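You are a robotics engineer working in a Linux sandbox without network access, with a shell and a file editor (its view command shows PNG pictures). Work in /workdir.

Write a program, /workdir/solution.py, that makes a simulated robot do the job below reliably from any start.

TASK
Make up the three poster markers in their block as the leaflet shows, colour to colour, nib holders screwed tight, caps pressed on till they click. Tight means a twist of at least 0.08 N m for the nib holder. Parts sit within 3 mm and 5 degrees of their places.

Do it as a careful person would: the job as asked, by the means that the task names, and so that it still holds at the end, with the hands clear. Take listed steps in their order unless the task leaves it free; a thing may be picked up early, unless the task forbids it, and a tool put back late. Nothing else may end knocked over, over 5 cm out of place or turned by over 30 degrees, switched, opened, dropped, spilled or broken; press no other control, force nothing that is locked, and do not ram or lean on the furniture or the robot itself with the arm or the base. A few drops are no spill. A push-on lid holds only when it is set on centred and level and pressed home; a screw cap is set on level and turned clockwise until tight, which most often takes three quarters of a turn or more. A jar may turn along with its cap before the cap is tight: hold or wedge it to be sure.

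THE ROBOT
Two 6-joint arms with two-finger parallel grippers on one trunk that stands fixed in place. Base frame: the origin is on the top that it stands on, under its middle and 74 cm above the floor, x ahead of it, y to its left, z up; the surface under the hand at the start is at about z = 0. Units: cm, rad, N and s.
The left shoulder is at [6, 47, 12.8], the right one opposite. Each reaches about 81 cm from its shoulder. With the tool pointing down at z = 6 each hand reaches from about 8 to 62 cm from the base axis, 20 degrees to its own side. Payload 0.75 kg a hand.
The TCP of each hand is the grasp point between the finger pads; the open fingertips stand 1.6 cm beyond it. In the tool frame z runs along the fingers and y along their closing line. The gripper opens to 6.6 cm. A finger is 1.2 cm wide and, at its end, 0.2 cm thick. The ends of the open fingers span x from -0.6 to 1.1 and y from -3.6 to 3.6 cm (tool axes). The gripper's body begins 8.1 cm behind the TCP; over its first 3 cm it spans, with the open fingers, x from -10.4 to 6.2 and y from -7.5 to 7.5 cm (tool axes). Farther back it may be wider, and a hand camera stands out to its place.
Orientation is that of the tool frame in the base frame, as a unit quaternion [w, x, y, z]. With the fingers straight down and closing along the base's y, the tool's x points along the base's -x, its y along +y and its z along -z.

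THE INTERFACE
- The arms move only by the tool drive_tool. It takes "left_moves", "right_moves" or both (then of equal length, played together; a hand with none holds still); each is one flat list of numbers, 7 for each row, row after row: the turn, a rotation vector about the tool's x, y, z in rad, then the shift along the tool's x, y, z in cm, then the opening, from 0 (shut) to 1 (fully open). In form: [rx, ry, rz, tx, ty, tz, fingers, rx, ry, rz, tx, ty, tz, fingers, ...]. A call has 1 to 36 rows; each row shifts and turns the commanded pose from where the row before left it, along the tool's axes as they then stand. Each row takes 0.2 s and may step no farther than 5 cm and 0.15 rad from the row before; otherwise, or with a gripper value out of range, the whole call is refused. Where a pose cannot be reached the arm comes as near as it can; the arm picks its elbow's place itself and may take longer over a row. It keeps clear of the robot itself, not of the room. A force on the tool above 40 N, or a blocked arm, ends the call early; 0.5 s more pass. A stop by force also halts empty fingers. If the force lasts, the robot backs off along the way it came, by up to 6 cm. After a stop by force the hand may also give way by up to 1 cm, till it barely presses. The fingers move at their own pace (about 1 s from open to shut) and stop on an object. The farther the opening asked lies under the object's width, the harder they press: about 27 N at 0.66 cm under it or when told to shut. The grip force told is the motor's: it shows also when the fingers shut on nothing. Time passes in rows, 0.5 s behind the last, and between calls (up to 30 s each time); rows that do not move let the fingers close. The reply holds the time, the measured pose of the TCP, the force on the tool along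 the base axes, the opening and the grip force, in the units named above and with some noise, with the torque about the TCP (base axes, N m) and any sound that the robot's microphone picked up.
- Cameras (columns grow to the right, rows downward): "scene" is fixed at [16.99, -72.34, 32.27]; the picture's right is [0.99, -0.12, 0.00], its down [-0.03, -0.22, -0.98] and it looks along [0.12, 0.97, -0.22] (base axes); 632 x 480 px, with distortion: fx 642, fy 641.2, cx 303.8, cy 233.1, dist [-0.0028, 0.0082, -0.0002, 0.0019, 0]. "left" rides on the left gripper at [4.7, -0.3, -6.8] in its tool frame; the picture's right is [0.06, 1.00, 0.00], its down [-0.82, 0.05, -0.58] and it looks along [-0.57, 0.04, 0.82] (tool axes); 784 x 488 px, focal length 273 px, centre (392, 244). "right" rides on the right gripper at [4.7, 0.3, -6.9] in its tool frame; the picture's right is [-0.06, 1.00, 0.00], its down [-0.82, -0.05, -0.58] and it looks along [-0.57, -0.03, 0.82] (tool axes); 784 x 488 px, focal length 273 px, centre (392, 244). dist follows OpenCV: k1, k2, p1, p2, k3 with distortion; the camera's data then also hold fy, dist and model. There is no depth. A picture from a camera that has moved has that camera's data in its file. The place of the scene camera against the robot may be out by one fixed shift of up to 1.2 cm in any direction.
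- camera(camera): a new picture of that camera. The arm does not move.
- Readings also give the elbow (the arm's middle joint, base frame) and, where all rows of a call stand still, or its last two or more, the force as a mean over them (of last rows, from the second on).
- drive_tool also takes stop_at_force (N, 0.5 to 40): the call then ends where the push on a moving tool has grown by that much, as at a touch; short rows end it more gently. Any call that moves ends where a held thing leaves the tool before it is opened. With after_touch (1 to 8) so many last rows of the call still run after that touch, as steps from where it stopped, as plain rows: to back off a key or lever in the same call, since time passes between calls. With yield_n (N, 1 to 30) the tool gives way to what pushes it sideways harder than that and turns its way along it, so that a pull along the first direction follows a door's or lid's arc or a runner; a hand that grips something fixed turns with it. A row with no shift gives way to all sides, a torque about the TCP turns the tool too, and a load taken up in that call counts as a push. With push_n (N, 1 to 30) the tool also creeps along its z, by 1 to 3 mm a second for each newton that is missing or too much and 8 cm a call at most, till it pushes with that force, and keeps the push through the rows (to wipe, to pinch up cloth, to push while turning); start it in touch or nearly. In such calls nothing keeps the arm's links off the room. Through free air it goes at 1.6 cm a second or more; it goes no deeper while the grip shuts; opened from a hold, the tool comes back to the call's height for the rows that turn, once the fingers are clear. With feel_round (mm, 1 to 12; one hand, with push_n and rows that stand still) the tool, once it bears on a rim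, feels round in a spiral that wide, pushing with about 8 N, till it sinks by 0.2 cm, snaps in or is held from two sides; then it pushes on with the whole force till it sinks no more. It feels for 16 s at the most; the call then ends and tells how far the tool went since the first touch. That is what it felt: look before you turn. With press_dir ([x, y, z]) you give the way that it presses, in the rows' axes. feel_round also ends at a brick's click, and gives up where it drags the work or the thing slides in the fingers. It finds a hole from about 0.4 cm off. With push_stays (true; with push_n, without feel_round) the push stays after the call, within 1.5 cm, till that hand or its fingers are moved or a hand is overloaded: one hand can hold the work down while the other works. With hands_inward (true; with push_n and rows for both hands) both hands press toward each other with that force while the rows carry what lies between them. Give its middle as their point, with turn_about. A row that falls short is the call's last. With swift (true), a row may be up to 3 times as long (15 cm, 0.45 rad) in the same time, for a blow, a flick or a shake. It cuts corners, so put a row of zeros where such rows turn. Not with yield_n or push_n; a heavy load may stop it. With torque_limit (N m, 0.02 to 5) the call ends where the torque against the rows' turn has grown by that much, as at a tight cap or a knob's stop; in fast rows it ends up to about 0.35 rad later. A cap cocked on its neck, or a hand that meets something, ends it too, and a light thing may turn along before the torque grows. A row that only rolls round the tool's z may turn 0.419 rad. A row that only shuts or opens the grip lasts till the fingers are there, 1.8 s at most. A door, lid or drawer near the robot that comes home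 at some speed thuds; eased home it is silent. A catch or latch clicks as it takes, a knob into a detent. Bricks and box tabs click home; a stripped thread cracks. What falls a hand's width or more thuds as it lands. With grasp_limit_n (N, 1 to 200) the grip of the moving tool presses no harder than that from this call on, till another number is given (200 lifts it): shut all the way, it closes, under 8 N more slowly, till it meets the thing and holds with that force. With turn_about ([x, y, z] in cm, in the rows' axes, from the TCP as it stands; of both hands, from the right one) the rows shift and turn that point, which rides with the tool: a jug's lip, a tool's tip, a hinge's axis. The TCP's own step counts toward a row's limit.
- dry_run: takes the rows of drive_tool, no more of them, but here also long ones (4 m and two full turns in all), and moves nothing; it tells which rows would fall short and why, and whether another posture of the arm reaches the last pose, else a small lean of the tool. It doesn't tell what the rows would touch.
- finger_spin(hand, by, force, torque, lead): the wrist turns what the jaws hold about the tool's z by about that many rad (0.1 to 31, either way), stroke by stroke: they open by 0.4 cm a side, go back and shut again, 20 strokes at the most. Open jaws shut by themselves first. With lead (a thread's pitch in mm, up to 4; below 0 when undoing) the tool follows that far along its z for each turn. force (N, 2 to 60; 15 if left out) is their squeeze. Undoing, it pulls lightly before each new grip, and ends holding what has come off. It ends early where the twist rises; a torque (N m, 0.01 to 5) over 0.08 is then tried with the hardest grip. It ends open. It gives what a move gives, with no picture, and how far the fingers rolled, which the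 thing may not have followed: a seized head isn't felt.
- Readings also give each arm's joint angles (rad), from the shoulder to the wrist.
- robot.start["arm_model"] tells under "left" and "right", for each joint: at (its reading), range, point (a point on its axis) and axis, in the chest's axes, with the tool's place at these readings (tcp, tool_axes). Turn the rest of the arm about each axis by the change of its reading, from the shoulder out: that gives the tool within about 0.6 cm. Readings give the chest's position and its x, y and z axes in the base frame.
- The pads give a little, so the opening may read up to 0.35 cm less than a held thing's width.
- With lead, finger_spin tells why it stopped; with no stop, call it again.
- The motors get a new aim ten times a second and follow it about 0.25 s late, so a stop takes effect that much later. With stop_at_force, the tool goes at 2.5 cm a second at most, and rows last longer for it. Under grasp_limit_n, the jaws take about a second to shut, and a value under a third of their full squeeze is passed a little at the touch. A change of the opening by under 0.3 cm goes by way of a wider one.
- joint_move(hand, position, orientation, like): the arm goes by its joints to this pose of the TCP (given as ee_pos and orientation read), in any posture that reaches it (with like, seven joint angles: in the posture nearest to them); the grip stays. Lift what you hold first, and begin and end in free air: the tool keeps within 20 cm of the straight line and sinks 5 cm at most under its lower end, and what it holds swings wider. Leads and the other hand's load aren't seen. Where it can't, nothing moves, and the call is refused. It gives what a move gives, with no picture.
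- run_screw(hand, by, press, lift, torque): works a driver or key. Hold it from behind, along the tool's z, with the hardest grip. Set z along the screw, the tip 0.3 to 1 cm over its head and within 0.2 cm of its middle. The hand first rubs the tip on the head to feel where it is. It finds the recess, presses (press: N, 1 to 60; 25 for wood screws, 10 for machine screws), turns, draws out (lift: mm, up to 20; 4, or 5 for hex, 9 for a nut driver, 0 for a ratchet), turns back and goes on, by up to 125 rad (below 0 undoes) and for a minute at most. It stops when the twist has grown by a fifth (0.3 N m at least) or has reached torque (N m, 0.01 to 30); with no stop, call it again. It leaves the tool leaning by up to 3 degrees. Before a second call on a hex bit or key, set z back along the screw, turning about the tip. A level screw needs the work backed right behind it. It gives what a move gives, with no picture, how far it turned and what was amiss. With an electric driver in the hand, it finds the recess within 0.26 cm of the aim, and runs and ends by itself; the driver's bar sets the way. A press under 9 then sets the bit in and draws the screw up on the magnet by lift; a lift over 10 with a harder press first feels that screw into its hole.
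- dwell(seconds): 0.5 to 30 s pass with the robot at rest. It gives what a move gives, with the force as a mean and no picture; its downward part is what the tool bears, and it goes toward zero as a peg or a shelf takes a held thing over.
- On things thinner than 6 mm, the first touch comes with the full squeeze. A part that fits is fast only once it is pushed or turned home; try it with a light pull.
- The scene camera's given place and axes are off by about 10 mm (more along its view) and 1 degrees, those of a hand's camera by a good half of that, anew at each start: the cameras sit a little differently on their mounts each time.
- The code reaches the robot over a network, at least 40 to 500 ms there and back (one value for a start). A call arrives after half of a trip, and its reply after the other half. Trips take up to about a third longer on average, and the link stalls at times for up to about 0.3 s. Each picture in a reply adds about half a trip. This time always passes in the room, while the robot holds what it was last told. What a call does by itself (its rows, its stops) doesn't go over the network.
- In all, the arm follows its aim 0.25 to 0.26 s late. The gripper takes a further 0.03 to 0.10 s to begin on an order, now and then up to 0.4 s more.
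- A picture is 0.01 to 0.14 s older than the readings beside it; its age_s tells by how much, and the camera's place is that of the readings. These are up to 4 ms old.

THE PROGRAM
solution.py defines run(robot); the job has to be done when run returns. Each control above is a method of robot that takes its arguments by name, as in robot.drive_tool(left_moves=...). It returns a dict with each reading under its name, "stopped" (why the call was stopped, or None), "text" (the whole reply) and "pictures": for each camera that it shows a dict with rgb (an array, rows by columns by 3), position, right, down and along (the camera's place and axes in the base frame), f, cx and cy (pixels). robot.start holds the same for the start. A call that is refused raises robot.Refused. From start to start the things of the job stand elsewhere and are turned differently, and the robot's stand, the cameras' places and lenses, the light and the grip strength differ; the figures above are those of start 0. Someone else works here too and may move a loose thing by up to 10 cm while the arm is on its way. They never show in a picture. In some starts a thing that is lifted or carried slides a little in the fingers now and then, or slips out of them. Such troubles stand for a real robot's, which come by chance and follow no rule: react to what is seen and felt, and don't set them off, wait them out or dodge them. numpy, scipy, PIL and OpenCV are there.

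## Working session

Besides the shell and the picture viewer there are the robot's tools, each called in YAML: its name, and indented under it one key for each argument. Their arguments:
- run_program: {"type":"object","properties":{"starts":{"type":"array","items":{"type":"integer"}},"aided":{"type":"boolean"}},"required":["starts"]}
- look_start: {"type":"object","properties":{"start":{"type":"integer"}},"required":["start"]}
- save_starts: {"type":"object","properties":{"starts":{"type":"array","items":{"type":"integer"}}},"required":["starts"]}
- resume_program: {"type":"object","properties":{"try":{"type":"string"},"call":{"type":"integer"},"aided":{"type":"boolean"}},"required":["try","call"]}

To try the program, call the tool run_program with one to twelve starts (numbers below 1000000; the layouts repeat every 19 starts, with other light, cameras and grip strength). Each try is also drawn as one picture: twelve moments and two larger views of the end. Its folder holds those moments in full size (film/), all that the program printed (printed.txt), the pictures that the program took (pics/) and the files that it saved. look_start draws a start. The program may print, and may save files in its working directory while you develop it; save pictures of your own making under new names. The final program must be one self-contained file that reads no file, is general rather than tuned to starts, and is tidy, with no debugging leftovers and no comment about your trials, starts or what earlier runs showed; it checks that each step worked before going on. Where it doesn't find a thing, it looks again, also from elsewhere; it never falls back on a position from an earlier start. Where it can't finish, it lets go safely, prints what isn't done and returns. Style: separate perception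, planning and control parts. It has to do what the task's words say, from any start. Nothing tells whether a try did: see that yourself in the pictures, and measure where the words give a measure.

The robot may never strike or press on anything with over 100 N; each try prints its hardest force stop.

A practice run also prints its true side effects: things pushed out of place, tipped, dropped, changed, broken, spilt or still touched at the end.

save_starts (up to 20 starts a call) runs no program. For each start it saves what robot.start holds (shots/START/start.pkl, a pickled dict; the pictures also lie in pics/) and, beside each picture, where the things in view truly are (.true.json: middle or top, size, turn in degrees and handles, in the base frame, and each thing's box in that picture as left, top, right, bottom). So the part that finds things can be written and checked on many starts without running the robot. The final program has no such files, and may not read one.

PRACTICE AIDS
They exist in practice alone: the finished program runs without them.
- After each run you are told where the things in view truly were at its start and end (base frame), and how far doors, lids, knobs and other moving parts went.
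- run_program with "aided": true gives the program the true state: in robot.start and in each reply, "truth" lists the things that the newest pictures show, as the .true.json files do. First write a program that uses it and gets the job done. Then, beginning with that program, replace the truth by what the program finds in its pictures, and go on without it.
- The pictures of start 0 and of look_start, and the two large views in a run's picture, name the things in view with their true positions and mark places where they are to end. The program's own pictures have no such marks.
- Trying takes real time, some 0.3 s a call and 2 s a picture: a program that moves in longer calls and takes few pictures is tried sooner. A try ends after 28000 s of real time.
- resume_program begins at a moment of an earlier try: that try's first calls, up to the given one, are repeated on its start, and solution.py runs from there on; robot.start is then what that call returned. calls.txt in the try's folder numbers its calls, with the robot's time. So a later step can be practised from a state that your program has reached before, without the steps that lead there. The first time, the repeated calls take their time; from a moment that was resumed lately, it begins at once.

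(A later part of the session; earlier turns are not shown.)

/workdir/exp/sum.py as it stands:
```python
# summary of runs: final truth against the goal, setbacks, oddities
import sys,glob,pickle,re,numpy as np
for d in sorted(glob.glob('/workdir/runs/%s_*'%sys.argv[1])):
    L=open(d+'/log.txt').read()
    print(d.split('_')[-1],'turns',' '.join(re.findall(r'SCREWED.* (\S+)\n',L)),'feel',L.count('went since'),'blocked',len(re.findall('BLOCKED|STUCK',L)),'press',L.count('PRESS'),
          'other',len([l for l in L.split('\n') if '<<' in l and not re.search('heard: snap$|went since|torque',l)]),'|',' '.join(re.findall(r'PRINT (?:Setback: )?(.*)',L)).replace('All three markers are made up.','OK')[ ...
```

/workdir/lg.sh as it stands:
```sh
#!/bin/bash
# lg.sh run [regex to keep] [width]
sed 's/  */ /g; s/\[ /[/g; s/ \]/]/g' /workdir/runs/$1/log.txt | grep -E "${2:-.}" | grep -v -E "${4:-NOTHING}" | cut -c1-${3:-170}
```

run_program:
  starts: [45,52,53,54,55,56]
  aided: true

```text
start 45: the program ran to its end; ended at 1049 s after 590 calls; force stops 0; side effects: none; picture: runs/049_start45/film.png
truly, at the start (base frame, cm): marker block middle [22.8, 8.2, 1.7], turned -83.0 degrees; marker barrel middle [20.0, 33.6, 1.1], turned -115.0 degrees; ink cartridge middle [33.1, -14.7, 6.4], turned -86.0 degrees; marker barrel middle [25.8, 22.0, 1.1], turned -84.0 degrees; ink cartridge middle [33.4, -19.2, 6.4], turned -86.0 degrees; marker barrel middle [32.5, 28.4, 1.1], turned -102.0 degrees; ink cartridge middle [32.7, -10.2, 6.4], turned -86.0 degrees; nib holder middle [7.0, 9.7, 2.7], turned -151.0 degrees; marker cap middle [36.0, 3.3, 1.6], turned -167.0 degrees; nib holder middle [23.2, -8.9, 2.7], turned -66.0 degrees; marker cap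 middle [26.4, -23.6, 1.6], turned 154.0 degrees; nib holder middle [40.2, -19.2, 2.7], turned -16.0 degrees; marker cap middle [35.3, -1.2, 1.6], turned -9.0 degrees; marker leaflet middle [51.9, 16.7, 13.3], turned -95.0 degrees; cartridge holder middle [33.1, -14.7, 2.0], turned -86.0 degrees; memo cube middle [31.0, -32.0, 2.5], turned -94.0 degrees
truly, at the end (base frame, cm): marker block middle [23.3, 8.7, 1.7], turned -81.0 degrees; marker barrel middle [22.4, 14.9, 5.9], turned 98.0 degrees; marker barrel middle [23.3, 8.7, 5.9], turned 98.0 degrees; marker barrel middle [24.2, 2.6, 5.9], turned 98.0 degrees; nib holder middle [22.4, 14.9, 12.7], turned -140.0 degrees; marker cap middle [22.4, 14.9, 14.7], turned 116.0 degrees; nib holder middle [23.3, 8.7, 12.7], turned 107.0 degrees; marker cap middle [23.3, 8.7, 14.7], turned -93.0 degrees; nib holder middle [24.2, 2.6, 12.7], turned -47.0 degrees; marker cap middle [24.2, 2.6, 14.7], turned -28.0 degrees; memo cube middle [30.5, -41.5, 2.5], turned -96.0 degrees; memo cube middle [21.0, -41.0, 2.5], turned -85.0 degrees; memo cube middle [31.0, -32.0, 2.5], turned -94.0 degrees; memo cube middle [21.5, -31.5, 2.5], turned -87.0 degrees; divider middle [36.6, -56.0, 2.3], turned -90.0 degrees; display base middle [24.5, -60.0, 1.8], turned -90.0 degrees
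Setback: the blue barrel is not where it was.
Setback: the red barrel slipped out of the fingers.
Setback: the green cartridge slipped out of the fingers.
Setback: the red nib holder has shifted in the fingers.
Setback: the red cap slipped out of the fingers.
All three markers are made up.

start 52: the program ran to its end; ended at 1089 s after 603 calls; force stops 0; side effects: none; picture: runs/049_start52/film.png
truly, at the start (base frame, cm): marker block middle [28.6, 13.5, 1.7], turned 165.0 degrees; marker barrel middle [15.4, 31.7, 1.1], turned -103.0 degrees; ink cartridge middle [35.2, -12.4, 6.4], turned -100.0 degrees; marker barrel middle [29.7, 23.8, 1.1], turned -105.0 degrees; ink cartridge middle [34.5, -16.8, 6.4], turned -100.0 degrees; marker barrel middle [34.5, 31.9, 1.1], turned -126.0 degrees; ink cartridge middle [36.0, -8.0, 6.4], turned -100.0 degrees; nib holder middle [20.9, -2.3, 2.7], turned 111.0 degrees; marker cap middle [12.4, -18.8, 1.6], turned 61.0 degrees; nib holder middle [28.0, -2.4, 2.7], turned -21.0 degrees; marker cap middle [47.1, -12.3, 1.6], turned 1.0 degrees; nib holder middle [33.3, 2.7, 2.7], turned -136.0 degrees; marker cap middle [21.7, -14.7, 1.6], turned 42.0 degrees; cartridge holder middle [35.2, -12.4, 2.0], turned -100.0 degrees; memo cube middle [31.0, -27.0, 2.5], turned -94.0 degrees; marker leaflet middle [51.7, 16.0, 13.3], turned -92.0 degrees
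truly, at the end (base frame, cm): marker block middle [28.5, 13.9, 1.7], turned 168.0 degrees; marker barrel middle [34.5, 12.6, 5.9], turned 166.0 degrees; marker barrel middle [28.5, 13.9, 5.9], turned 167.0 degrees; marker barrel middle [22.4, 15.2, 5.9], turned -103.0 degrees; nib holder middle [34.5, 12.6, 12.7], turned 127.0 degrees; nib holder middle [28.5, 13.9, 12.7], turned -157.0 degrees; nib holder middle [22.4, 15.2, 12.7], turned -135.0 degrees; marker cap middle [22.4, 15.2, 14.7], turned 0.0 degrees; memo cube middle [30.5, -36.5, 2.5], turned -96.0 degrees; divider middle [36.6, -51.0, 2.3], turned -90.0 degrees; memo cube middle [31.0, -27.0, 2.5], turned -94.0 degrees; display base middle [24.5, -55.0, 1.8], turned -90.0 degrees; divider middle [36.6, -55.0, 2.3], turned -90.0 degrees; memo cube middle [21.5, -26.5, 2.5], turned -87.0 degrees; divider holder middle [36.5, -55.0, 0.8], turned -90.0 degrees; divider middle [36.6, -59.0, 2.3], turned -90.0 degrees
Setback: the green barrel slipped out of the fingers.
Setback: the green cartridge slipped out of the fingers.
Setback: the blue nib holder slipped out of the fingers.
Setback: the green cap slipped out of the fingers.
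All three markers are made up.

start 53: the program ran to its end; ended at 888 s after 465 calls; force stops 0; side effects: none; picture: runs/049_start53/film.png
truly, at the start (base frame, cm): marker block middle [27.9, 10.7, 1.7], turned -174.0 degrees; marker barrel middle [12.8, 22.7, 1.1], turned -92.0 degrees; ink cartridge middle [36.8, -17.0, 6.4], turned -90.0 degrees; marker barrel middle [31.1, 20.0, 1.1], turned -104.0 degrees; ink cartridge middle [36.9, -21.5, 6.4], turned -90.0 degrees; marker barrel middle [22.1, 30.0, 1.1], turned -110.0 degrees; ink cartridge middle [36.8, -12.5, 6.4], turned -90.0 degrees; nib holder middle [32.2, -4.0, 2.7], turned 128.0 degrees; marker cap middle [19.8, -5.3, 1.6], turned 13.0 degrees; nib holder middle [13.8, -12.1, 2.7], turned 85.0 degrees; marker cap middle [39.5, -33.9, 1.6], turned -169.0 degrees; nib holder middle [38.1, 0.8, 2.7], turned -159.0 degrees; marker cap middle [28.9, -11.2, 1.6], turned -1.0 degrees; cartridge holder middle [36.8, -17.0, 2.0], turned -90.0 degrees; marker leaflet middle [53.9, -0.6, 13.3], turned -93.0 degrees; memo cube middle [31.0, -32.0, 2.5], turned -94.0 degrees
truly, at the end (base frame, cm): marker block middle [27.9, 10.7, 1.7], turned -175.0 degrees; marker barrel middle [34.1, 11.3, 5.9], turned -175.0 degrees; ink cartridge middle [34.1, 11.3, 7.0], turned -178.0 degrees; marker barrel middle [27.9, 10.7, 5.9], turned -87.0 degrees; marker barrel middle [21.7, 10.2, 5.9], turned -87.0 degrees; nib holder middle [31.9, 9.4, 6.1], turned 143.0 degrees; marker cap middle [19.8, -5.3, 1.6], turned 13.0 degrees; nib holder middle [27.9, 10.7, 12.7], turned 111.0 degrees; marker cap middle [39.5, -33.9, 1.6], turned -169.0 degrees; nib holder middle [21.7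, 10.2, 12.7], turned -174.0 degrees; marker cap middle [28.9, -11.2, 1.6], turned -1.0 degrees; memo cube middle [30.5, -41.5, 2.5], turned -96.0 degrees; memo cube middle [21.0, -41.0, 2.5], turned -85.0 degrees; memo cube middle [31.0, -32.0, 2.5], turned -94.0 degrees; memo cube middle [21.5, -31.5, 2.5], turned -87.0 degrees; divider middle [36.6, -56.0, 2.3], turned -90.0 degrees
Setback: the blue barrel slipped out of the fingers.
Setback: the blue cartridge slipped out of the fingers.
Setback: the red nib holder slipped out of the fingers.
Setback: the red nib holder is not where it was.
Setback: the red nib holder is not where it was.
Setback: no grip takes the red nib holder to its place.
Setback: no grip takes the red nib holder to its place.
Setback: no grip takes the red nib holder to its place.
Setback: no grip takes the red nib holder to its place.
Setback: no grip takes the red nib holder to its place.
Not done: red nib holder, red cap, green cap, blue cap.

start 54: the program ran to its end; ended at 1198 s after 590 calls; force stops 0; side effects: none; picture: runs/049_start54/film.png
truly, at the start (base frame, cm): marker block middle [14.4, 1.2, 1.7], turned -77.0 degrees; marker barrel middle [26.9, 31.7, 1.1], turned -92.0 degrees; ink cartridge middle [29.5, -13.4, 6.4], turned -88.0 degrees; marker barrel middle [28.2, 14.6, 1.1], turned -122.0 degrees; ink cartridge middle [29.6, -17.9, 6.4], turned -88.0 degrees; marker barrel middle [17.9, 24.1, 1.1], turned -68.0 degrees; ink cartridge middle [29.3, -8.9, 6.4], turned -88.0 degrees; nib holder middle [33.4, -28.1, 2.7], turned 121.0 degrees; marker cap middle [34.7, 4.2, 1.6], turned -175.0 degrees; nib holder middle [30.0, 4.4, 2.7], turned -121.0 degrees; marker cap middle [38.2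, -0.4, 1.6], turned 49.0 degrees; nib holder middle [15.9, -28.9, 2.7], turned 69.0 degrees; marker cap middle [36.6, -15.0, 1.6], turned 40.0 degrees; cartridge holder middle [29.5, -13.4, 2.0], turned -88.0 degrees; marker leaflet middle [55.1, -7.2, 13.3], turned -99.0 degrees; memo cube middle [31.0, -37.0, 2.5], turned -94.0 degrees
truly, at the end (base frame, cm): marker block middle [14.3, 1.3, 1.7], turned -78.0 degrees; marker barrel middle [13.0, 7.3, 5.9], turned 101.0 degrees; marker barrel middle [14.3, 1.2, 5.9], turned 103.0 degrees; marker barrel middle [15.6, -4.8, 5.9], turned 101.0 degrees; nib holder middle [13.0, 7.3, 12.7], turned 48.0 degrees; marker cap middle [13.0, 7.3, 14.7], turned 163.0 degrees; nib holder middle [14.3, 1.2, 12.7], turned -173.0 degrees; marker cap middle [14.3, 1.2, 14.7], turned 81.0 degrees; nib holder middle [15.6, -4.8, 12.7], turned 52.0 degrees; marker cap middle [15.6, -4.8, 14.7], turned 103.0 degrees; memo cube middle [31.0, -37.0, 2.5], turned -94.0 degrees; memo cube middle [30.5, -46.5, 2.5], turned -96.0 degrees; memo cube middle [21.5, -36.5, 2.5], turned -87.0 degrees; memo cube middle [21.0, -46.0, 2.5], turned -85.0 degrees; divider middle [36.6, -61.0, 2.3], turned -90.0 degrees; display base middle [24.5, -65.0, 1.8], turned -90.0 degrees
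Setback: the red barrel slipped out of the fingers.
Setback: the red cartridge slipped out of the fingers.
Setback: the red nib holder slipped out of the fingers.
Setback: the red nib holder is not where it was.
Setback: the red cap slipped out of the fingers.
All three markers are made up.

start 55: the program ran to its end; ended at 1328 s after 589 calls; force stops 0; side effects: none; picture: runs/049_start55/film.png
truly, at the start (base frame, cm): marker block middle [33.5, 3.1, 1.7], turned 82.0 degrees; marker barrel middle [36.0, 34.4, 1.1], turned -110.0 degrees; ink cartridge middle [40.3, -19.4, 6.4], turned -84.0 degrees; marker barrel middle [27.4, 21.9, 1.1], turned -105.0 degrees; ink cartridge middle [40.7, -23.9, 6.4], turned -84.0 degrees; marker barrel middle [22.1, 30.4, 1.1], turned -100.0 degrees; ink cartridge middle [39.8, -14.9, 6.4], turned -84.0 degrees; nib holder middle [18.2, -0.2, 2.7], turned -128.0 degrees; marker cap middle [23.0, -7.0, 1.6], turned 132.0 degrees; nib holder middle [45.2, 15.8, 2.7], turned 30.0 degrees; marker cap middle [7.2, -10.2, 1.6], turned 87.0 degrees; nib holder middle [47.6, -13.5, 2.7], turned -108.0 degrees; marker cap middle [12.3, -15.1, 1.6], turned 118.0 degrees; cartridge holder middle [40.3, -19.4, 2.0], turned -84.0 degrees; memo cube middle [36.0, -32.0, 2.5], turned -94.0 degrees; memo cube middle [26.5, -31.5, 2.5], turned -87.0 degrees
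truly, at the end (base frame, cm): marker block middle [33.5, 3.1, 1.7], turned 82.0 degrees; marker barrel middle [32.6, -3.1, 5.9], turned -100.0 degrees; marker barrel middle [33.5, 3.1, 5.9], turned -99.0 degrees; marker barrel middle [34.3, 9.2, 5.9], turned -9.0 degrees; nib holder middle [32.6, -3.1, 12.7], turned -151.0 degrees; marker cap middle [32.6, -3.1, 14.7], turned 114.0 degrees; nib holder middle [33.5, 3.1, 12.7], turned 23.0 degrees; marker cap middle [33.5, 3.1, 14.7], turned -10.0 degrees; nib holder middle [34.3, 9.2, 12.7], turned -67.0 degrees; marker cap middle [34.3, 9.2, 14.7], turned 154.0 degrees; memo cube middle [26.0, -41.0, 2.5], turned -85.0 degrees; memo cube middle [35.5, -41.5, 2.5], turned -96.0 degrees; memo cube middle [26.5, -31.5, 2.5], turned -87.0 degrees; memo cube middle [36.0, -32.0, 2.5], turned -94.0 degrees; divider middle [41.6, -56.0, 2.3], turned -90.0 degrees; display base middle [29.5, -60.0, 1.8], turned -90.0 degrees
Setback: the green barrel slipped out of the fingers.
Setback: the blue cartridge slipped out of the fingers.
Setback: the blue cartridge is not where it was.
Setback: the green nib holder has shifted in the fingers.
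Setback: the blue cap slipped out of the fingers.
All three markers are made up.

start 56: the program ran to its end; ended at 1294 s after 610 calls; force stops 0; side effects: none; picture: runs/049_start56/film.png
truly, at the start (base frame, cm): marker block middle [12.5, -22.2, 1.7], turned -65.0 degrees; marker barrel middle [17.7, 17.8, 1.1], turned -69.0 degrees; ink cartridge middle [37.7, -21.9, 6.4], turned -100.0 degrees; marker barrel middle [18.4, 7.9, 1.1], turned -80.0 degrees; ink cartridge middle [36.9, -26.4, 6.4], turned -100.0 degrees; marker barrel middle [34.0, 17.6, 1.1], turned -99.0 degrees; ink cartridge middle [38.4, -17.5, 6.4], turned -100.0 degrees; nib holder middle [42.9, -0.4, 2.7], turned -123.0 degrees; marker cap middle [33.3, -7.3, 1.6], turned 136.0 degrees; nib holder middle [32.1, 5.0, 2.7], turned -73.0 degrees; marker cap middle [26.3, -14.9, 1.6], turned -116.0 degrees; nib holder middle [25.4, -1.6, 2.7], turned -19.0 degrees; marker cap middle [27.4, -9.2, 1.6], turned -50.0 degrees; cartridge holder middle [37.7, -21.9, 2.0], turned -100.0 degrees; memo cube middle [26.5, -41.5, 2.5], turned -87.0 degrees; memo cube middle [36.0, -42.0, 2.5], turned -94.0 degrees
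truly, at the end (base frame, cm): marker block middle [12.5, -22.2, 1.7], turned -65.0 degrees; marker barrel middle [9.9, -16.6, 5.9], turned -66.0 degrees; marker barrel middle [12.5, -22.2, 5.9], turned -156.0 degrees; marker barrel middle [15.1, -27.8, 5.9], turned -66.0 degrees; nib holder middle [9.9, -16.6, 12.7], turned -87.0 degrees; marker cap middle [9.9, -16.6, 14.7], turned 166.0 degrees; nib holder middle [12.5, -22.2, 12.7], turned -78.0 degrees; marker cap middle [12.5, -22.2, 14.7], turned -104.0 degrees; nib holder middle [15.1, -27.8, 12.7], turned -23.0 degrees; marker cap middle [15.1, -27.8, 14.7], turned -53.0 degrees; memo cube middle [26.5, -41.5, 2.5], turned -87.0 degrees; memo cube middle [36.0, -42.0, 2.5], turned -94.0 degrees; memo cube middle [26.0, -51.0, 2.5], turned -85.0 degrees; memo cube middle [35.5, -51.5, 2.5], turned -96.0 degrees; cartridge holder middle [37.5, -22.2, 2.0], turned -100.0 degrees; divider middle [41.6, -66.0, 2.3], turned -90.0 degrees
Setback: the green barrel slipped out of the fingers.
Setback: the red cartridge slipped out of the fingers.
Setback: the blue nib holder slipped out of the fingers.
Setback: the green cap has shifted in the fingers.
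All three markers are made up.
```

```bash
cd /workdir; cp -r src bak/src_049; ./py exp/sum.py 049 | cut -c1-90; ls runs/049_start52/film | tail -4; ./lg.sh 049_start52 "presence.*cap|snap" 120 | tail; ./lg.sh 049_start53 "." 170 "SNAP|TRUTH|SEARCH|travel" | grep -B4 -E "PRINT Setback: the red nib holder is not"; ./lg.sh 049_start54 "." 170 "SNAP|TRUTH|SEARCH|travel" | grep -B4 -E "PRINT Setback: the red nib holder is not";  ./lg.sh 049_start55 "." 170 "SNAP|TRUTH|SEARCH|travel" | grep -B4 -E "PRINT Setback: the blue cartridge is not"
```

```text
start45 turns 3.03 3.05 3.01 feel 1 blocked 0 press 0 other 2 | the blue barrel is not whe
start52 turns 3.05 3.12 3.05 feel 1 blocked 0 press 1 other 2 | the green barrel slipped o
start53 turns 3.05 3.07 feel 1 blocked 0 press 0 other 2 | the blue barrel slipped out of 
start54 turns 3.01 3.07 3.07 feel 1 blocked 1 press 0 other 0 | the red barrel slipped out
start55 turns 3.12 3.05 3.07 feel 2 blocked 1 press 0 other 1 | the green barrel slipped o
start56 turns 3.14 3.03 3.03 feel 1 blocked 0 press 0 other 1 | the green barrel slipped o
08_609s.png
09_757s.png
10_992s.png
11_1089s.png
[511 928s 1223] << {} heard: snap
[515 932s 1228] presence red cap 1.00
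[536 966s 1274] presence blue cap 1.00
[539 976s 1283] presence blue cap 1.00
[545 985s 1294] << {'push_n': 16} heard: snap
[598 1082s 1409] << {} heard: snap
[602 1086s 1416] presence green cap 0.99
[218 426s 478] PRINT Setback: the red nib holder slipped out of the fingers.
[232 450s 510] PLAN red nib holder [33.24 4.47 2.65] l12/1.8 cost 3.3 1s
[234 459s 518] fit_loose [0. 0. 0.] [0. 0. 0.] share 0.00 n 0
[234 459s 518] paint red nib holder 0.00 1.00
[234 459s 518] PRINT Setback: the red nib holder is not where it was.
[249 488s 556] PLAN red nib holder [33.26 4.52 2.65] l24/1.8 cost 5.7 3s
[251 498s 565] fit_loose [0.24 -0.08 -0.] [0. 0. -0.] share 0.01 n 1
[251 498s 565] paint red nib holder 0.00 1.00
[251 498s 565] PRINT Setback: the red nib holder is not where it was.
[215 457s 529] PRINT Setback: the red nib holder slipped out of the fingers.
[229 484s 564] PLAN red nib holder [32.51 -31.36 1.2] r120/1.8_ > r45/1.8 cost 17.6 1s
[232 497s 577] fit_loose [1.17 -0.38 -0.05] [0. 0. -1.9] share 0.04 n 3
[232 497s 577] paint red nib holder 0.03 1.00
[232 497s 577] PRINT Setback: the red nib holder is not where it was.
[178 409s 465] presence red cartridge 0.80
[178 409s 469] PLAN blue cartridge [40.82 -33.55 2.51] r128/7.0_ > l52/6.0 cost 12.8 3s
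[180 418s 477] fit_loose [-1.3 -0.07 0.01] [2.1 9.6 -18.2] share 0.11 n 10
[180 418s 477] paint blue cartridge 0.06 1.00
[180 418s 477] PRINT Setback: the blue cartridge is not where it was.
```

View /workdir/runs/049_start52/film.png

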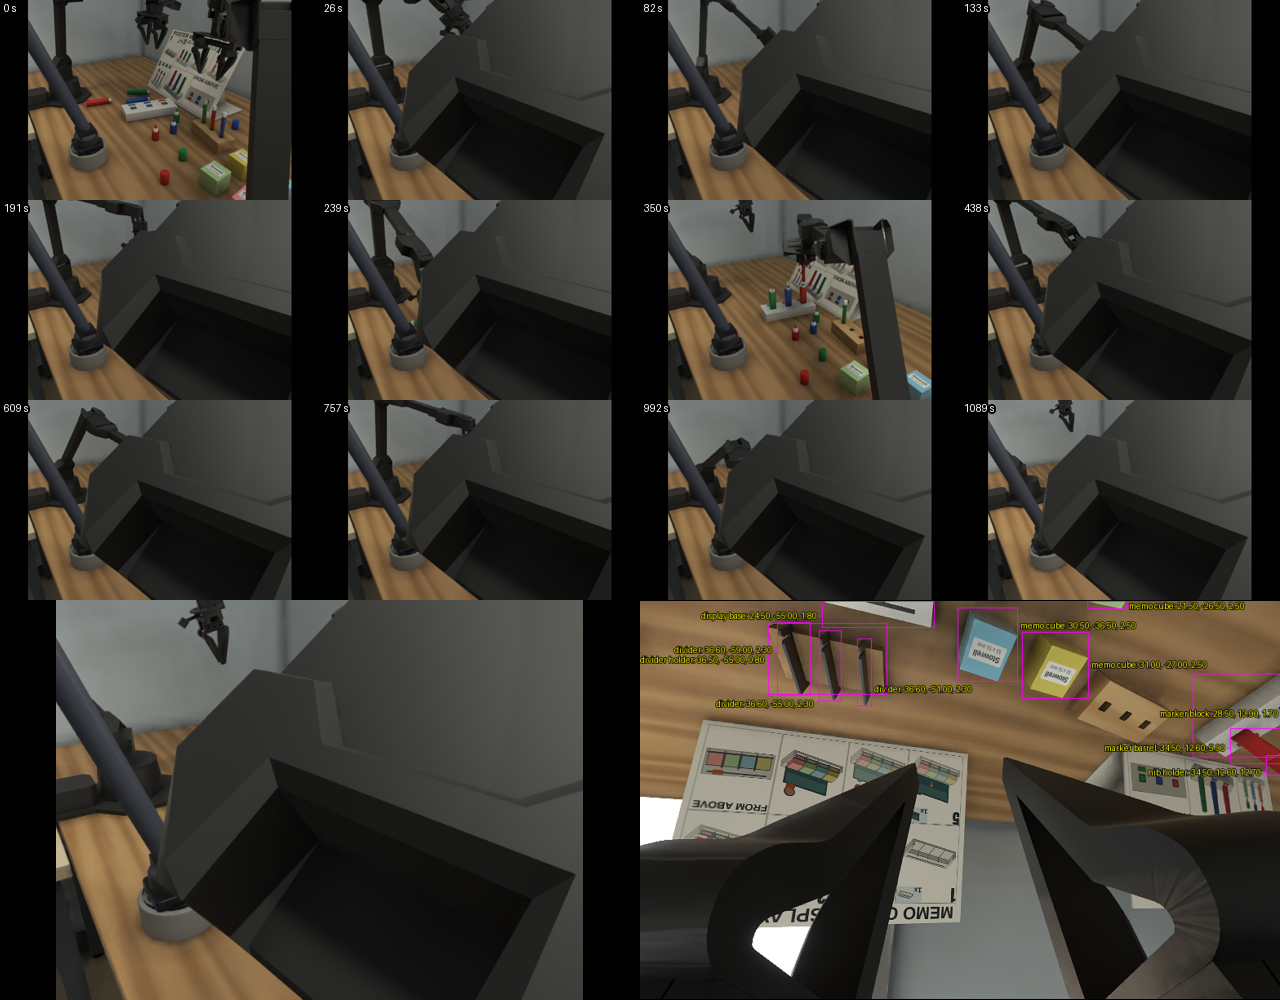

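```bash
cd /workdir && ls && cat build.sh && wc -l src/* && diff -rq src bak/src_049 && echo same
```

```text
bak
build.sh
cfg.txt
cfg2.txt
dev.py
exp
last.sh
lg.sh
mont.py
pics
py
runs
shots
solution.py
solution_039.py
src
src_ctx4
start0
tools.py
view
#!/bin/bash
cd /workdir; cat src/[a-z]_*.py "$@" > solution.py
   242 src/a_geometry.py
   260 src/b_vision.py
   191 src/c_shapes.py
    97 src/d_finding.py
   428 src/e_scene.py
   379 src/f_planning.py
   167 src/g_arm.py
   418 src/h_hands.py
   204 src/i_job.py
  2386 total
same
```

```bash
cd /workdir && cat src/a_geometry.py src/b_vision.py
```

```text
import functools
import itertools

import cv2
import numpy as np
from scipy.spatial.transform import Rotation

# ======================================================================
# Geometry: poses are 4 x 4 matrices, lengths are cm, angles are rad
# ======================================================================

X, Y, Z = np.eye(3)
DEG = np.pi / 180


def unit(v):
    v = np.asarray(v, float)
    return v / np.maximum(np.linalg.norm(v, axis=-1, keepdims=True), 1e-12)


def norm(v):
    return float(np.linalg.norm(v))


def rot(vector):
    return cv2.Rodrigues(np.asarray(vector, float))[0]


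def rotvec(matrix):
    return Rotation.from_matrix(matrix[:3, :3]).as_rotvec()


def pose(position=(0, 0, 0), rotation=None):
    t = np.eye(4)
    t[:3, 3] = position
    if rotation is not None:
        t[:3, :3] = rotation[:3, :3]
    return t


def inv(t):
    return pose(-t[:3, :3].T @ t[:3, 3], t[:3, :3].T)


def apply(t, points):
    return np.asarray(points, float) @ t[:3, :3].T + t[:3, 3]


def twist(x):
    """The pose for six numbers: a shift, then a rotation vector."""
    return pose(x[:3], rot(x[3:6]))


def untwist(t):
    return np.r_[t[:3, 3], rotvec(t)]


def shifted(t, shift):
    return pose(t[:3, 3] + shift, t)


def turned(t, vector, about):
    """The pose t, turned by a rotation vector about a point."""
    r = rot(vector)
    return pose(about + r @ (t[:3, 3] - about), r @ t[:3, :3])


def between(a, b, share):
    return pose(a[:3, 3] + share * (b[:3, 3] - a[:3, 3]),
                a[:3, :3] @ rot(share * rotvec(a[:3, :3].T @ b[:3, :3])))


def align(a, b):
    """The shortest rotation vector that takes direction a to direction b."""
    axis = np.cross(unit(a), unit(b))
    if norm(axis) < 1e-9 and np.dot(a, b) < 0:
        return np.pi * unit(np.cross(a, X if abs(unit(a)[0]) < 0.9 else Y))
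    return unit(axis) * np.arctan2(norm(axis), np.dot(unit(a), unit(b)))


def angle(a, b):
    return norm(align(a, b))


def wrap(a, period=2 * np.pi):
    return (a + period / 2) % period - period / 2


def heading(v):
    return float(np.arctan2(v[1], v[0]))


def swing(a, b, axis):
    """The signed angle about an axis from direction a to direction b."""
    return float(np.arctan2(np.linalg.det([axis, a, b]), a @ b - (a @ axis) * (b @ axis)))


def main_direction(points):
    return np.linalg.eigh(np.cov(points.T))[1][:, -1]


def gauss_newton(residuals, x, rounds=4, step=1e-4):
    """Least squares; returns the solution and its information matrix."""
    x = np.array(x, float)
    for _ in range(rounds):
        r = residuals(x)
        jac = np.stack([(residuals(x + step * e) - r) / step for e in np.eye(len(x))], 1)
        info = jac.T @ jac
        dx = np.linalg.solve(info + 1e-9 * np.eye(len(x)), -jac.T @ r)
        x += dx
        if np.abs(dx).max() < 1e-5:
            break
    return x, info


class Chain:
    """Kinematics of one arm, from the robot's own description of it."""

    def __init__(self, model, chest):
        self.used = [i for i, axis in enumerate(model["axis"]) if norm(axis) > 0.5]
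        self.zero = np.array(model["at"])[self.used]
        self.low, self.high = np.array(model["range"])[self.used].T
        self.points = np.array(model["point"])[self.used] + chest
        self.axes = unit(np.array(model["axis"])[self.used])
        u, _, v = np.linalg.svd(np.array(model["tool_axes"]).T)
        self.tool = pose(np.array(model["tcp"]) + chest, u @ v)
        self.shoulder = self.points[1]

    def frames(self, q):
        """The tool's pose, and a point and the direction of each joint's axis."""
        t, points, axes = np.eye(4), [], []
        for point, axis, turn in zip(self.points, self.axes, q - self.zero):
            points.append(t[:3, :3] @ point + t[:3, 3])
            axes.append(t[:3, :3] @ axis)
            r = rot(axis * turn)
            t = t @ pose(point - r @ point, r)
        return t @ self.tool, np.array(points), np.array(axes)

    def forward(self, q):
        return self.frames(q)[0]

    def jacobian(self, q):
        t, points, axes = self.frames(q)
        return t, np.vstack([np.cross(axes, t[:3, 3] - points).T, axes.T])

    def inverse(self, goal, q):
        """The joint angles near q that give the goal, or None."""
        q = np.array(q, float)
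        scale = np.array([1, 1, 1, 20, 20, 20.0])
        for _ in range(40):
            t, jac = self.jacobian(q)
            error = scale * np.r_[goal[:3, 3] - t[:3, 3], rotvec(goal[:3, :3] @ t[:3, :3].T)]
            if norm(error) < 1e-3:
                return q
            jac = scale[:, None] * jac
            dq = np.linalg.solve(jac.T @ jac + 0.02 * np.eye(6), jac.T @ error)
            q += dq * min(1.0, 0.35 / np.abs(dq).max())
        return None

    def postures(self, goal):
        """The elbow-up joint angles that give the goal, in closed form: none, one or two sets."""
        (base, shoulder, elbow, _, wrist, _), axes = self.points, self.axes
        motion = goal @ inv(self.tool)
        centre = apply(motion, wrist)
        upper, lower = elbow - shoulder, wrist - elbow
        cosine = (norm(centre - shoulder) ** 2 - upper @ upper - lower @ lower) / (2 * norm(upper) * norm(lower))
        if abs(cosine) > 1:
            return []
        waist = swing(wrist - base, centre - base, axes[0])
        bend = np.arccos(cosine) - swing(upper, lower, axes[2])
        facing, bent = rot(axes[0] * waist), rot(axes[2] * bend)
        lift = swing(upper + bent @ lower, facing.T @ (centre - shoulder), axes[1])
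        rest = (facing @ rot(axes[1] * lift) @ bent).T @ motion[:3, :3]
        straight = rot(-axes[4] * self.zero[4]) @ axes[5]
        size, found = np.arccos(np.clip(straight @ rest @ axes[5], -1, 1)), []
        for pitch in (size - self.zero[4], -size - self.zero[4]):
            pitched = rot(axes[4] * pitch)
            twirl = swing(pitched @ axes[5], rest @ axes[5], axes[3])
            roll = swing(axes[4], (rot(axes[3] * twirl) @ pitched).T @ rest @ axes[4], axes[5])
            q = wrap(self.zero + [waist, lift, bend, twirl, pitch, roll])
            if self.margin(q) > 0:
                found.append(q)
        return found

    def margin(self, q):
        return float(min((q - self.low).min(), (self.high - q).min()))


def balls(points, radius):
    points = np.atleast_2d(points)
    return np.c_[points, np.full(len(points), radius)]


def solid(frame, half, rounding=0.0):
    """A box about the frame's origin, its edges along z rounded outward."""
    return inv(frame), np.asarray(half, float), rounding


def rod(a, b, radius):
    return solid(pose((a + b) / 2, rot(align(Z, b - a))), (0, 0, norm(b - a) / 2), radius)


class Room:
    """The table and all that stands on it."""

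    def __init__(self, solids):
        self.solids = solids
        frames = np.array([s[0] for s in solids])
        self.turns, self.shifts = frames[:, :3, :3].transpose(0, 2, 1), frames[:, None, :3, 3]
        self.halves = np.array([s[1] for s in solids])[:, None]
        self.roundings = np.array([s[2] for s in solids])[:, None]

    def plus(self, solids):
        return Room(self.solids + solids)

    def distances(self, points, which=slice(None)):
        d = np.abs(points @ self.turns[which] + self.shifts[which]) - self.halves[which]
        out = np.maximum(d, 0)
        flat = np.hypot(out[..., 0], out[..., 1]) + np.minimum(np.maximum(d[..., 0], d[..., 1]), 0) - self.roundings[which]
        return np.hypot(np.maximum(flat, 0), out[..., 2]) + np.minimum(np.maximum(flat, d[..., 2]), 0)

    def hides(self, points, eye, margin=0.1):
        """Which points lie in or behind a solid, seen from the eye."""
        start = points @ self.turns + self.shifts
        way = eye[None] @ self.turns + self.shifts - start + 1e-9
        half = self.halves + self.roundings[..., None] * [1, 1, 0] + margin
        a, b = (-half - start) / way, (half - start) / way
        enter, leave = np.minimum(a, b).max(-1), np.maximum(a, b).min(-1)
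        return ((enter < leave) & (leave > 0) & (enter < 1)).any(0)

    def clearance(self, frame, local, table=True):
        """How far balls, given in a frame, stay from everything; more than 4 cm counts as 4."""
        points, radii = apply(frame, local[:, :3]), local[:, 3]
        middle = points.mean(0, keepdims=True)
        near = self.distances(middle)[:, 0] < (np.linalg.norm(points - middle, axis=1) + radii).max() + 4
        least = min((self.distances(points, near) - radii).min(), 4.0) if near.any() else 4.0
        return float(min(least, (points[:, 2] - radii).min()) if table else least)

    def arm_clearance(self, chain, q, hand, table=True):
        tool, joints, _ = chain.frames(q)
        forearm = balls(joints[2] + np.outer(np.linspace(0.3, 1, 6), joints[4] - joints[2]), 4.0)
        return min(self.clearance(tool, hand, table), self.clearance(np.eye(4), forearm))


# ======================================================================
# Perception: pictures, colours and the fitting of outlines to edges
# ======================================================================

COLOURS = ("red", "green", "blue")
GAMMA = 2.2
FRINGE = 0.25


def ramp(x, low, high):
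    return np.clip((x - low) / (high - low), 0, 1)


class View:
    """One picture with its camera's pose (columns: right, down, along).

    The mask fingers marks the pixels behind the fingers, hidden also those behind what they hold.
    """

    def __init__(self, picture, camera, balance=(1.0, 1.0, 1.0), table_tint=(0.0, 0.0)):
        self.image = picture["rgb"].astype(np.float32) * np.float32(balance)
        self.table_tint = table_tint
        self.height, self.width = self.image.shape[:2]
        self.focal = np.array([picture["f"], picture.get("fy", picture["f"])], float)
        self.centre = np.array([picture["cx"], picture["cy"]], float) - 0.5
        self.camera = camera
        self.fingers = self.hidden = np.zeros((self.height, self.width), bool)
        self.maps = {}

    def pixels(self, local):
        return self.focal * local[..., :2] / np.maximum(local[..., 2:], 0.3) + self.centre

    def project(self, points):
        return self.pixels(apply(inv(self.camera), points))

    def rays(self, uv):
        xy = (np.asarray(uv, float) - self.centre) / self.focal
        return unit(np.concatenate([xy, np.ones_like(xy[..., :1])], -1)) @ self.camera[:3, :3].T

    def on_level(self, uv, z):
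        rays, eye = self.rays(uv), self.camera[:3, 3]
        return eye + rays * (z - eye[2]) / np.minimum(rays[..., 2:], -1e-3)

    def inside(self, uv, border=2):
        return ((uv[..., 0] > border) & (uv[..., 0] < self.width - 1 - border)
                & (uv[..., 1] > border) & (uv[..., 1] < self.height - 1 - border))

    def lookup(self, layer, uv):
        uv = np.rint(uv).astype(int)
        return layer[np.clip(uv[..., 1], 0, self.height - 1), np.clip(uv[..., 0], 0, self.width - 1)]

    def cover(self, hulls, frame, margin=3):
        """The pixels behind convex pieces that are given in some frame."""
        mask = np.zeros((self.height, self.width), np.uint8)
        local = inv(self.camera) @ frame
        for hull in hulls:
            seen = apply(local, hull)
            if seen[:, 2].max() > 0.5:
                corners = cv2.convexHull(np.int32(np.clip(self.pixels(seen), -9000, 9000)))
                cv2.fillConvexPoly(mask, corners, 1)
                cv2.polylines(mask, [corners], True, 1, 2 * margin + 1)
        return mask > 0

    def blobs(self, mask, smallest):
        """The pixels of each connected region, as arrays of (column, row)."""
        count, labels, stats, _ = cv2.connectedComponentsWithStats(mask.astype(np.uint8))
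        found = []
        for k in range(1, count):
            x, y, w, h, area = stats[k]
            if area >= smallest:
                found.append(np.argwhere(labels[y:y + h, x:x + w] == k)[:, ::-1] + [x, y])
        return found

    def levels(self):
        if "levels" not in self.maps:
            self.maps["levels"] = np.log(cv2.GaussianBlur(self.image, (0, 0), 0.7) + 8)
        return self.maps["levels"]

    def shows(self, points):
        """The pixels of points, and which of the points are in the picture and not hidden."""
        local = apply(inv(self.camera), points)
        uv = self.pixels(local)
        return uv, self.inside(uv) & (local[..., 2] > 2) & ~self.lookup(self.hidden, uv)

    def layer(self, name):
        """How much each pixel looks like the named material, from 0 to 1."""
        if name not in self.maps:
            r, g, b = cv2.split(self.levels())
            if name == "red":
                value = ramp(r - g - 0.5 * np.abs(g - b), 0.2, 0.5)
            elif name == "green":
                value = ramp(0.8 * (g - r) + 0.6 * (g - b), 0.1, 0.38) * ramp(g - b, 0.05, 0.25)
            elif name == "blue":
                value = ramp(b - g, 0.03, 0.22)
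            elif name == "tint":
                value = np.max([self.layer(colour) for colour in COLOURS], 0)
            elif name == "white":
                spread = np.maximum(np.maximum(r, g), b) - np.minimum(np.minimum(r, g), b)
                value = ramp(spread, 0.34, 0.16) * ramp(g, 3.85, 4.2)
            elif name == "table":
                value = ramp(np.hypot((r - g - self.table_tint[0]) / 0.1, (g - b - self.table_tint[1]) / 0.13), 1.6, 0.8)
                value *= ramp(g, 3.3, 3.7)
            else:
                value = g / 0.5 if name == "light" else -g / 0.5
            self.maps[name] = value.astype(np.float32)
        return self.maps[name]

    def edges(self, uv, normals, material, reach):
        """Seeks along each outward normal for where the material ends.

        Returns the distances in pixels and a weight for each, 0 where there is no edge.
        """
        steps = np.arange(-reach - 3.5, reach + 3.6, 0.5)
        line = uv[:, None] + steps[None, :, None] * normals[:, None]
        along = normals[:, None, ::-1] * [1.0, -1.0]

        def sample(layer):
            grids = [(line + k * along).astype(np.float32) for k in (-1.2, 0, 1.2)]
            return sum(cv2.remap(layer, g, None, cv2.INTER_LINEAR, borderMode=cv2.BORDER_REPLICATE)
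                       for g in grids) / 3

        colour = sample(self.image)
        change = np.linalg.norm(colour[:, 2:-6] - colour[:, 6:-2], axis=2)
        if material == "any":
            drop = np.ones_like(change)
        else:
            share = sample(self.layer(material))
            drop = (share[:, :-8] + share[:, 1:-7] - share[:, 7:-1] - share[:, 8:]) / 2
        middle = steps[4:-4]
        score = np.minimum(drop, 1) * np.sqrt(change) * np.exp(-0.5 * (middle / (reach + 0.5)) ** 2)
        score[:, :3] = score[:, -3:] = -1
        rows, best = np.arange(len(uv)), score.argmax(1)
        window = colour[rows[:, None], np.clip(best[:, None] + np.arange(-2, 11), 0, len(steps) - 1)]
        contrast = window[:, 1:4].mean(1) - window[:, -4:-1].mean(1)
        light = (window / 100) ** GAMMA
        level = np.einsum("nkc,nc->nk", light, unit(light[:, 1:4].mean(1) - light[:, -4:-1].mean(1)))
        slope = level[:, :-2] - level[:, 2:]
        slope = np.maximum(slope - 0.4 * slope.max(1, keepdims=True), 0) + 1e-9
        offset = middle[best] + slope @ np.arange(-2.5, 2.6, 0.5) / slope.sum(1) + FRINGE * (material in COLOURS)
        found = uv + offset[:, None] * normals
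        weight = ramp(drop[rows, best], 0.2, 0.5) * ramp(np.linalg.norm(contrast, axis=1), 8, 30)
        return offset, weight * self.inside(found, 3) * self.inside(uv, 3)


class Outline:
    """Points on the edges of a model, with the material on their inner side."""

    def __init__(self):
        self.parts = []

    def add(self, points, tangents, outward, material, weight=1.0):
        points = np.atleast_2d(points)
        if len(points):
            self.parts.append((points, np.broadcast_to(tangents, points.shape),
                               np.broadcast_to(outward, points.shape), material, weight))
        return self

    def line(self, a, b, outward, material, count=8, weight=1.0, trim=0.1):
        a, b = np.asarray(a, float), np.asarray(b, float)
        share = np.linspace(trim, 1 - trim, count)[:, None]
        return self.add(a + share * (b - a), unit(b - a), outward, material, weight)

    def without(self, hidden):
        """The outline less the points for which hidden(points) holds."""
        outline = Outline()
        if self.parts:
            ends = np.cumsum([len(part[0]) for part in self.parts])
            shown = np.split(~hidden(np.vstack([part[0] for part in self.parts])), ends[:-1])
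            for (points, tangents, outward, material, weight), keep in zip(self.parts, shown):
                outline.add(points[keep], tangents[keep], outward[keep], material, weight)
        return outline

    def include(self, other, lift=0.0):
        self.parts += [(points + lift * Z, *rest) for points, *rest in other.parts]
        return self

    def rectangle(self, centre, size, material, count=6, weight=1.0, trim=0.15):
        for u, v, a, b in ((X, Y, size[0], size[1]), (Y, X, size[1], size[0])):
            for side in (-1, 1):
                mid = centre + side * u * a / 2
                self.line(mid - v * b / 2, mid + v * b / 2, side * u, material,
                          max(3, round(count * b / max(size))), weight, trim)
        return self


class Matches:
    """The edges found in one view for the outline of one model."""

    def __init__(self, view, outline, local, reach, hidden=None):
        points, normals, targets, weights = [], [], [], []
        by_material = {}
        for part in outline.parts:
            by_material.setdefault(part[3], []).append(part)
        for material, parts in by_material.items():
            p, tangent, outward = (np.vstack([part[k] for part in parts]) for k in range(3))
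            w = np.concatenate([np.full(len(part[0]), part[4]) for part in parts])
            seen = apply(local, p)
            uv = view.pixels(seen)
            n = unit(view.pixels(apply(local, p + 0.01 * tangent)) - uv)[:, ::-1] * [1, -1]
            n *= np.sign(np.sum(n * (view.pixels(apply(local, p + 0.01 * outward)) - uv), 1))[:, None]
            keep = view.inside(uv, 4) & (seen[:, 2] > 1.5)
            if hidden is not None:
                keep &= ~view.lookup(hidden, uv)
            if not keep.any():
                continue
            offset, weight = view.edges(uv[keep], n[keep], material, reach)
            points.append(p[keep])
            normals.append(n[keep])
            targets.append(uv[keep] + offset[:, None] * n[keep])
            weights.append(weight * w[keep])
        self.view = view
        self.points = np.vstack(points + [np.zeros((0, 3))])
        self.normals = np.vstack(normals + [np.zeros((0, 2))])
        self.targets = np.vstack(targets + [np.zeros((0, 2))])
        self.weights = np.concatenate(weights + [np.zeros(0)])

    def errors(self, local):
        return np.sum((self.view.pixels(apply(local, self.points)) - self.targets) * self.normals, 1)

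    def trust(self, local, scale):
        return self.weights / (1 + (self.errors(local) / scale) ** 2) ** 2

    def support(self, local):
        """The share of the outline that lies on edges, and how many points that is."""
        good = float(np.sum(np.minimum(self.weights * 2, 1) * (np.abs(self.errors(local)) < 1.2)))
        return good / max(len(self.points), 1), good


class Fit:
    """Moves a model till its outline lies on the edges in one or more views.

    sights holds (view, hidden pixels or None); place(x) gives the model's pose in the views'
    frame; shape(eye, k) gives its outline for view k; spread is how far x may stray from zero.
    """

    def __init__(self, sights, place, shape, spread, reaches=(8, 5, 3, 2), x=None):
        spread = np.asarray(spread, float)
        eyes = [inv(view.camera) for view, _ in sights]
        x = np.zeros(len(spread)) if x is None else np.array(x, float)

        def match(reach):
            locals_ = [eye @ place(x) for eye in eyes]
            return [Matches(view, shape(inv(local)[:3, 3], k), local, reach, hidden)
                    for k, ((view, hidden), local) in enumerate(zip(sights, locals_))]

        def residuals(y):
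            at = place(y)
            return np.concatenate([w * m.errors(eye @ at) for w, m, eye in zip(weights, matches, eyes)] + [y / spread])

        for reach in reaches:
            matches = match(reach)
            for scale in (reach, reach / 2.5):
                weights = [np.sqrt(m.trust(eye @ place(x), scale)) / max(reach / 3, 0.6) for m, eye in zip(matches, eyes)]
                x, self.info = gauss_newton(residuals, x, 2)
        self.x, self.pose, self.matches = x, place(x), matches
        self.sigma = np.sqrt(np.diag(np.linalg.inv(self.info)))
        self.count = sum(m.support(eye @ self.pose)[1] for m, eye in zip(matches, eyes))
        self.share = self.count / max(sum(len(m.points) for m in matches), 1)
```

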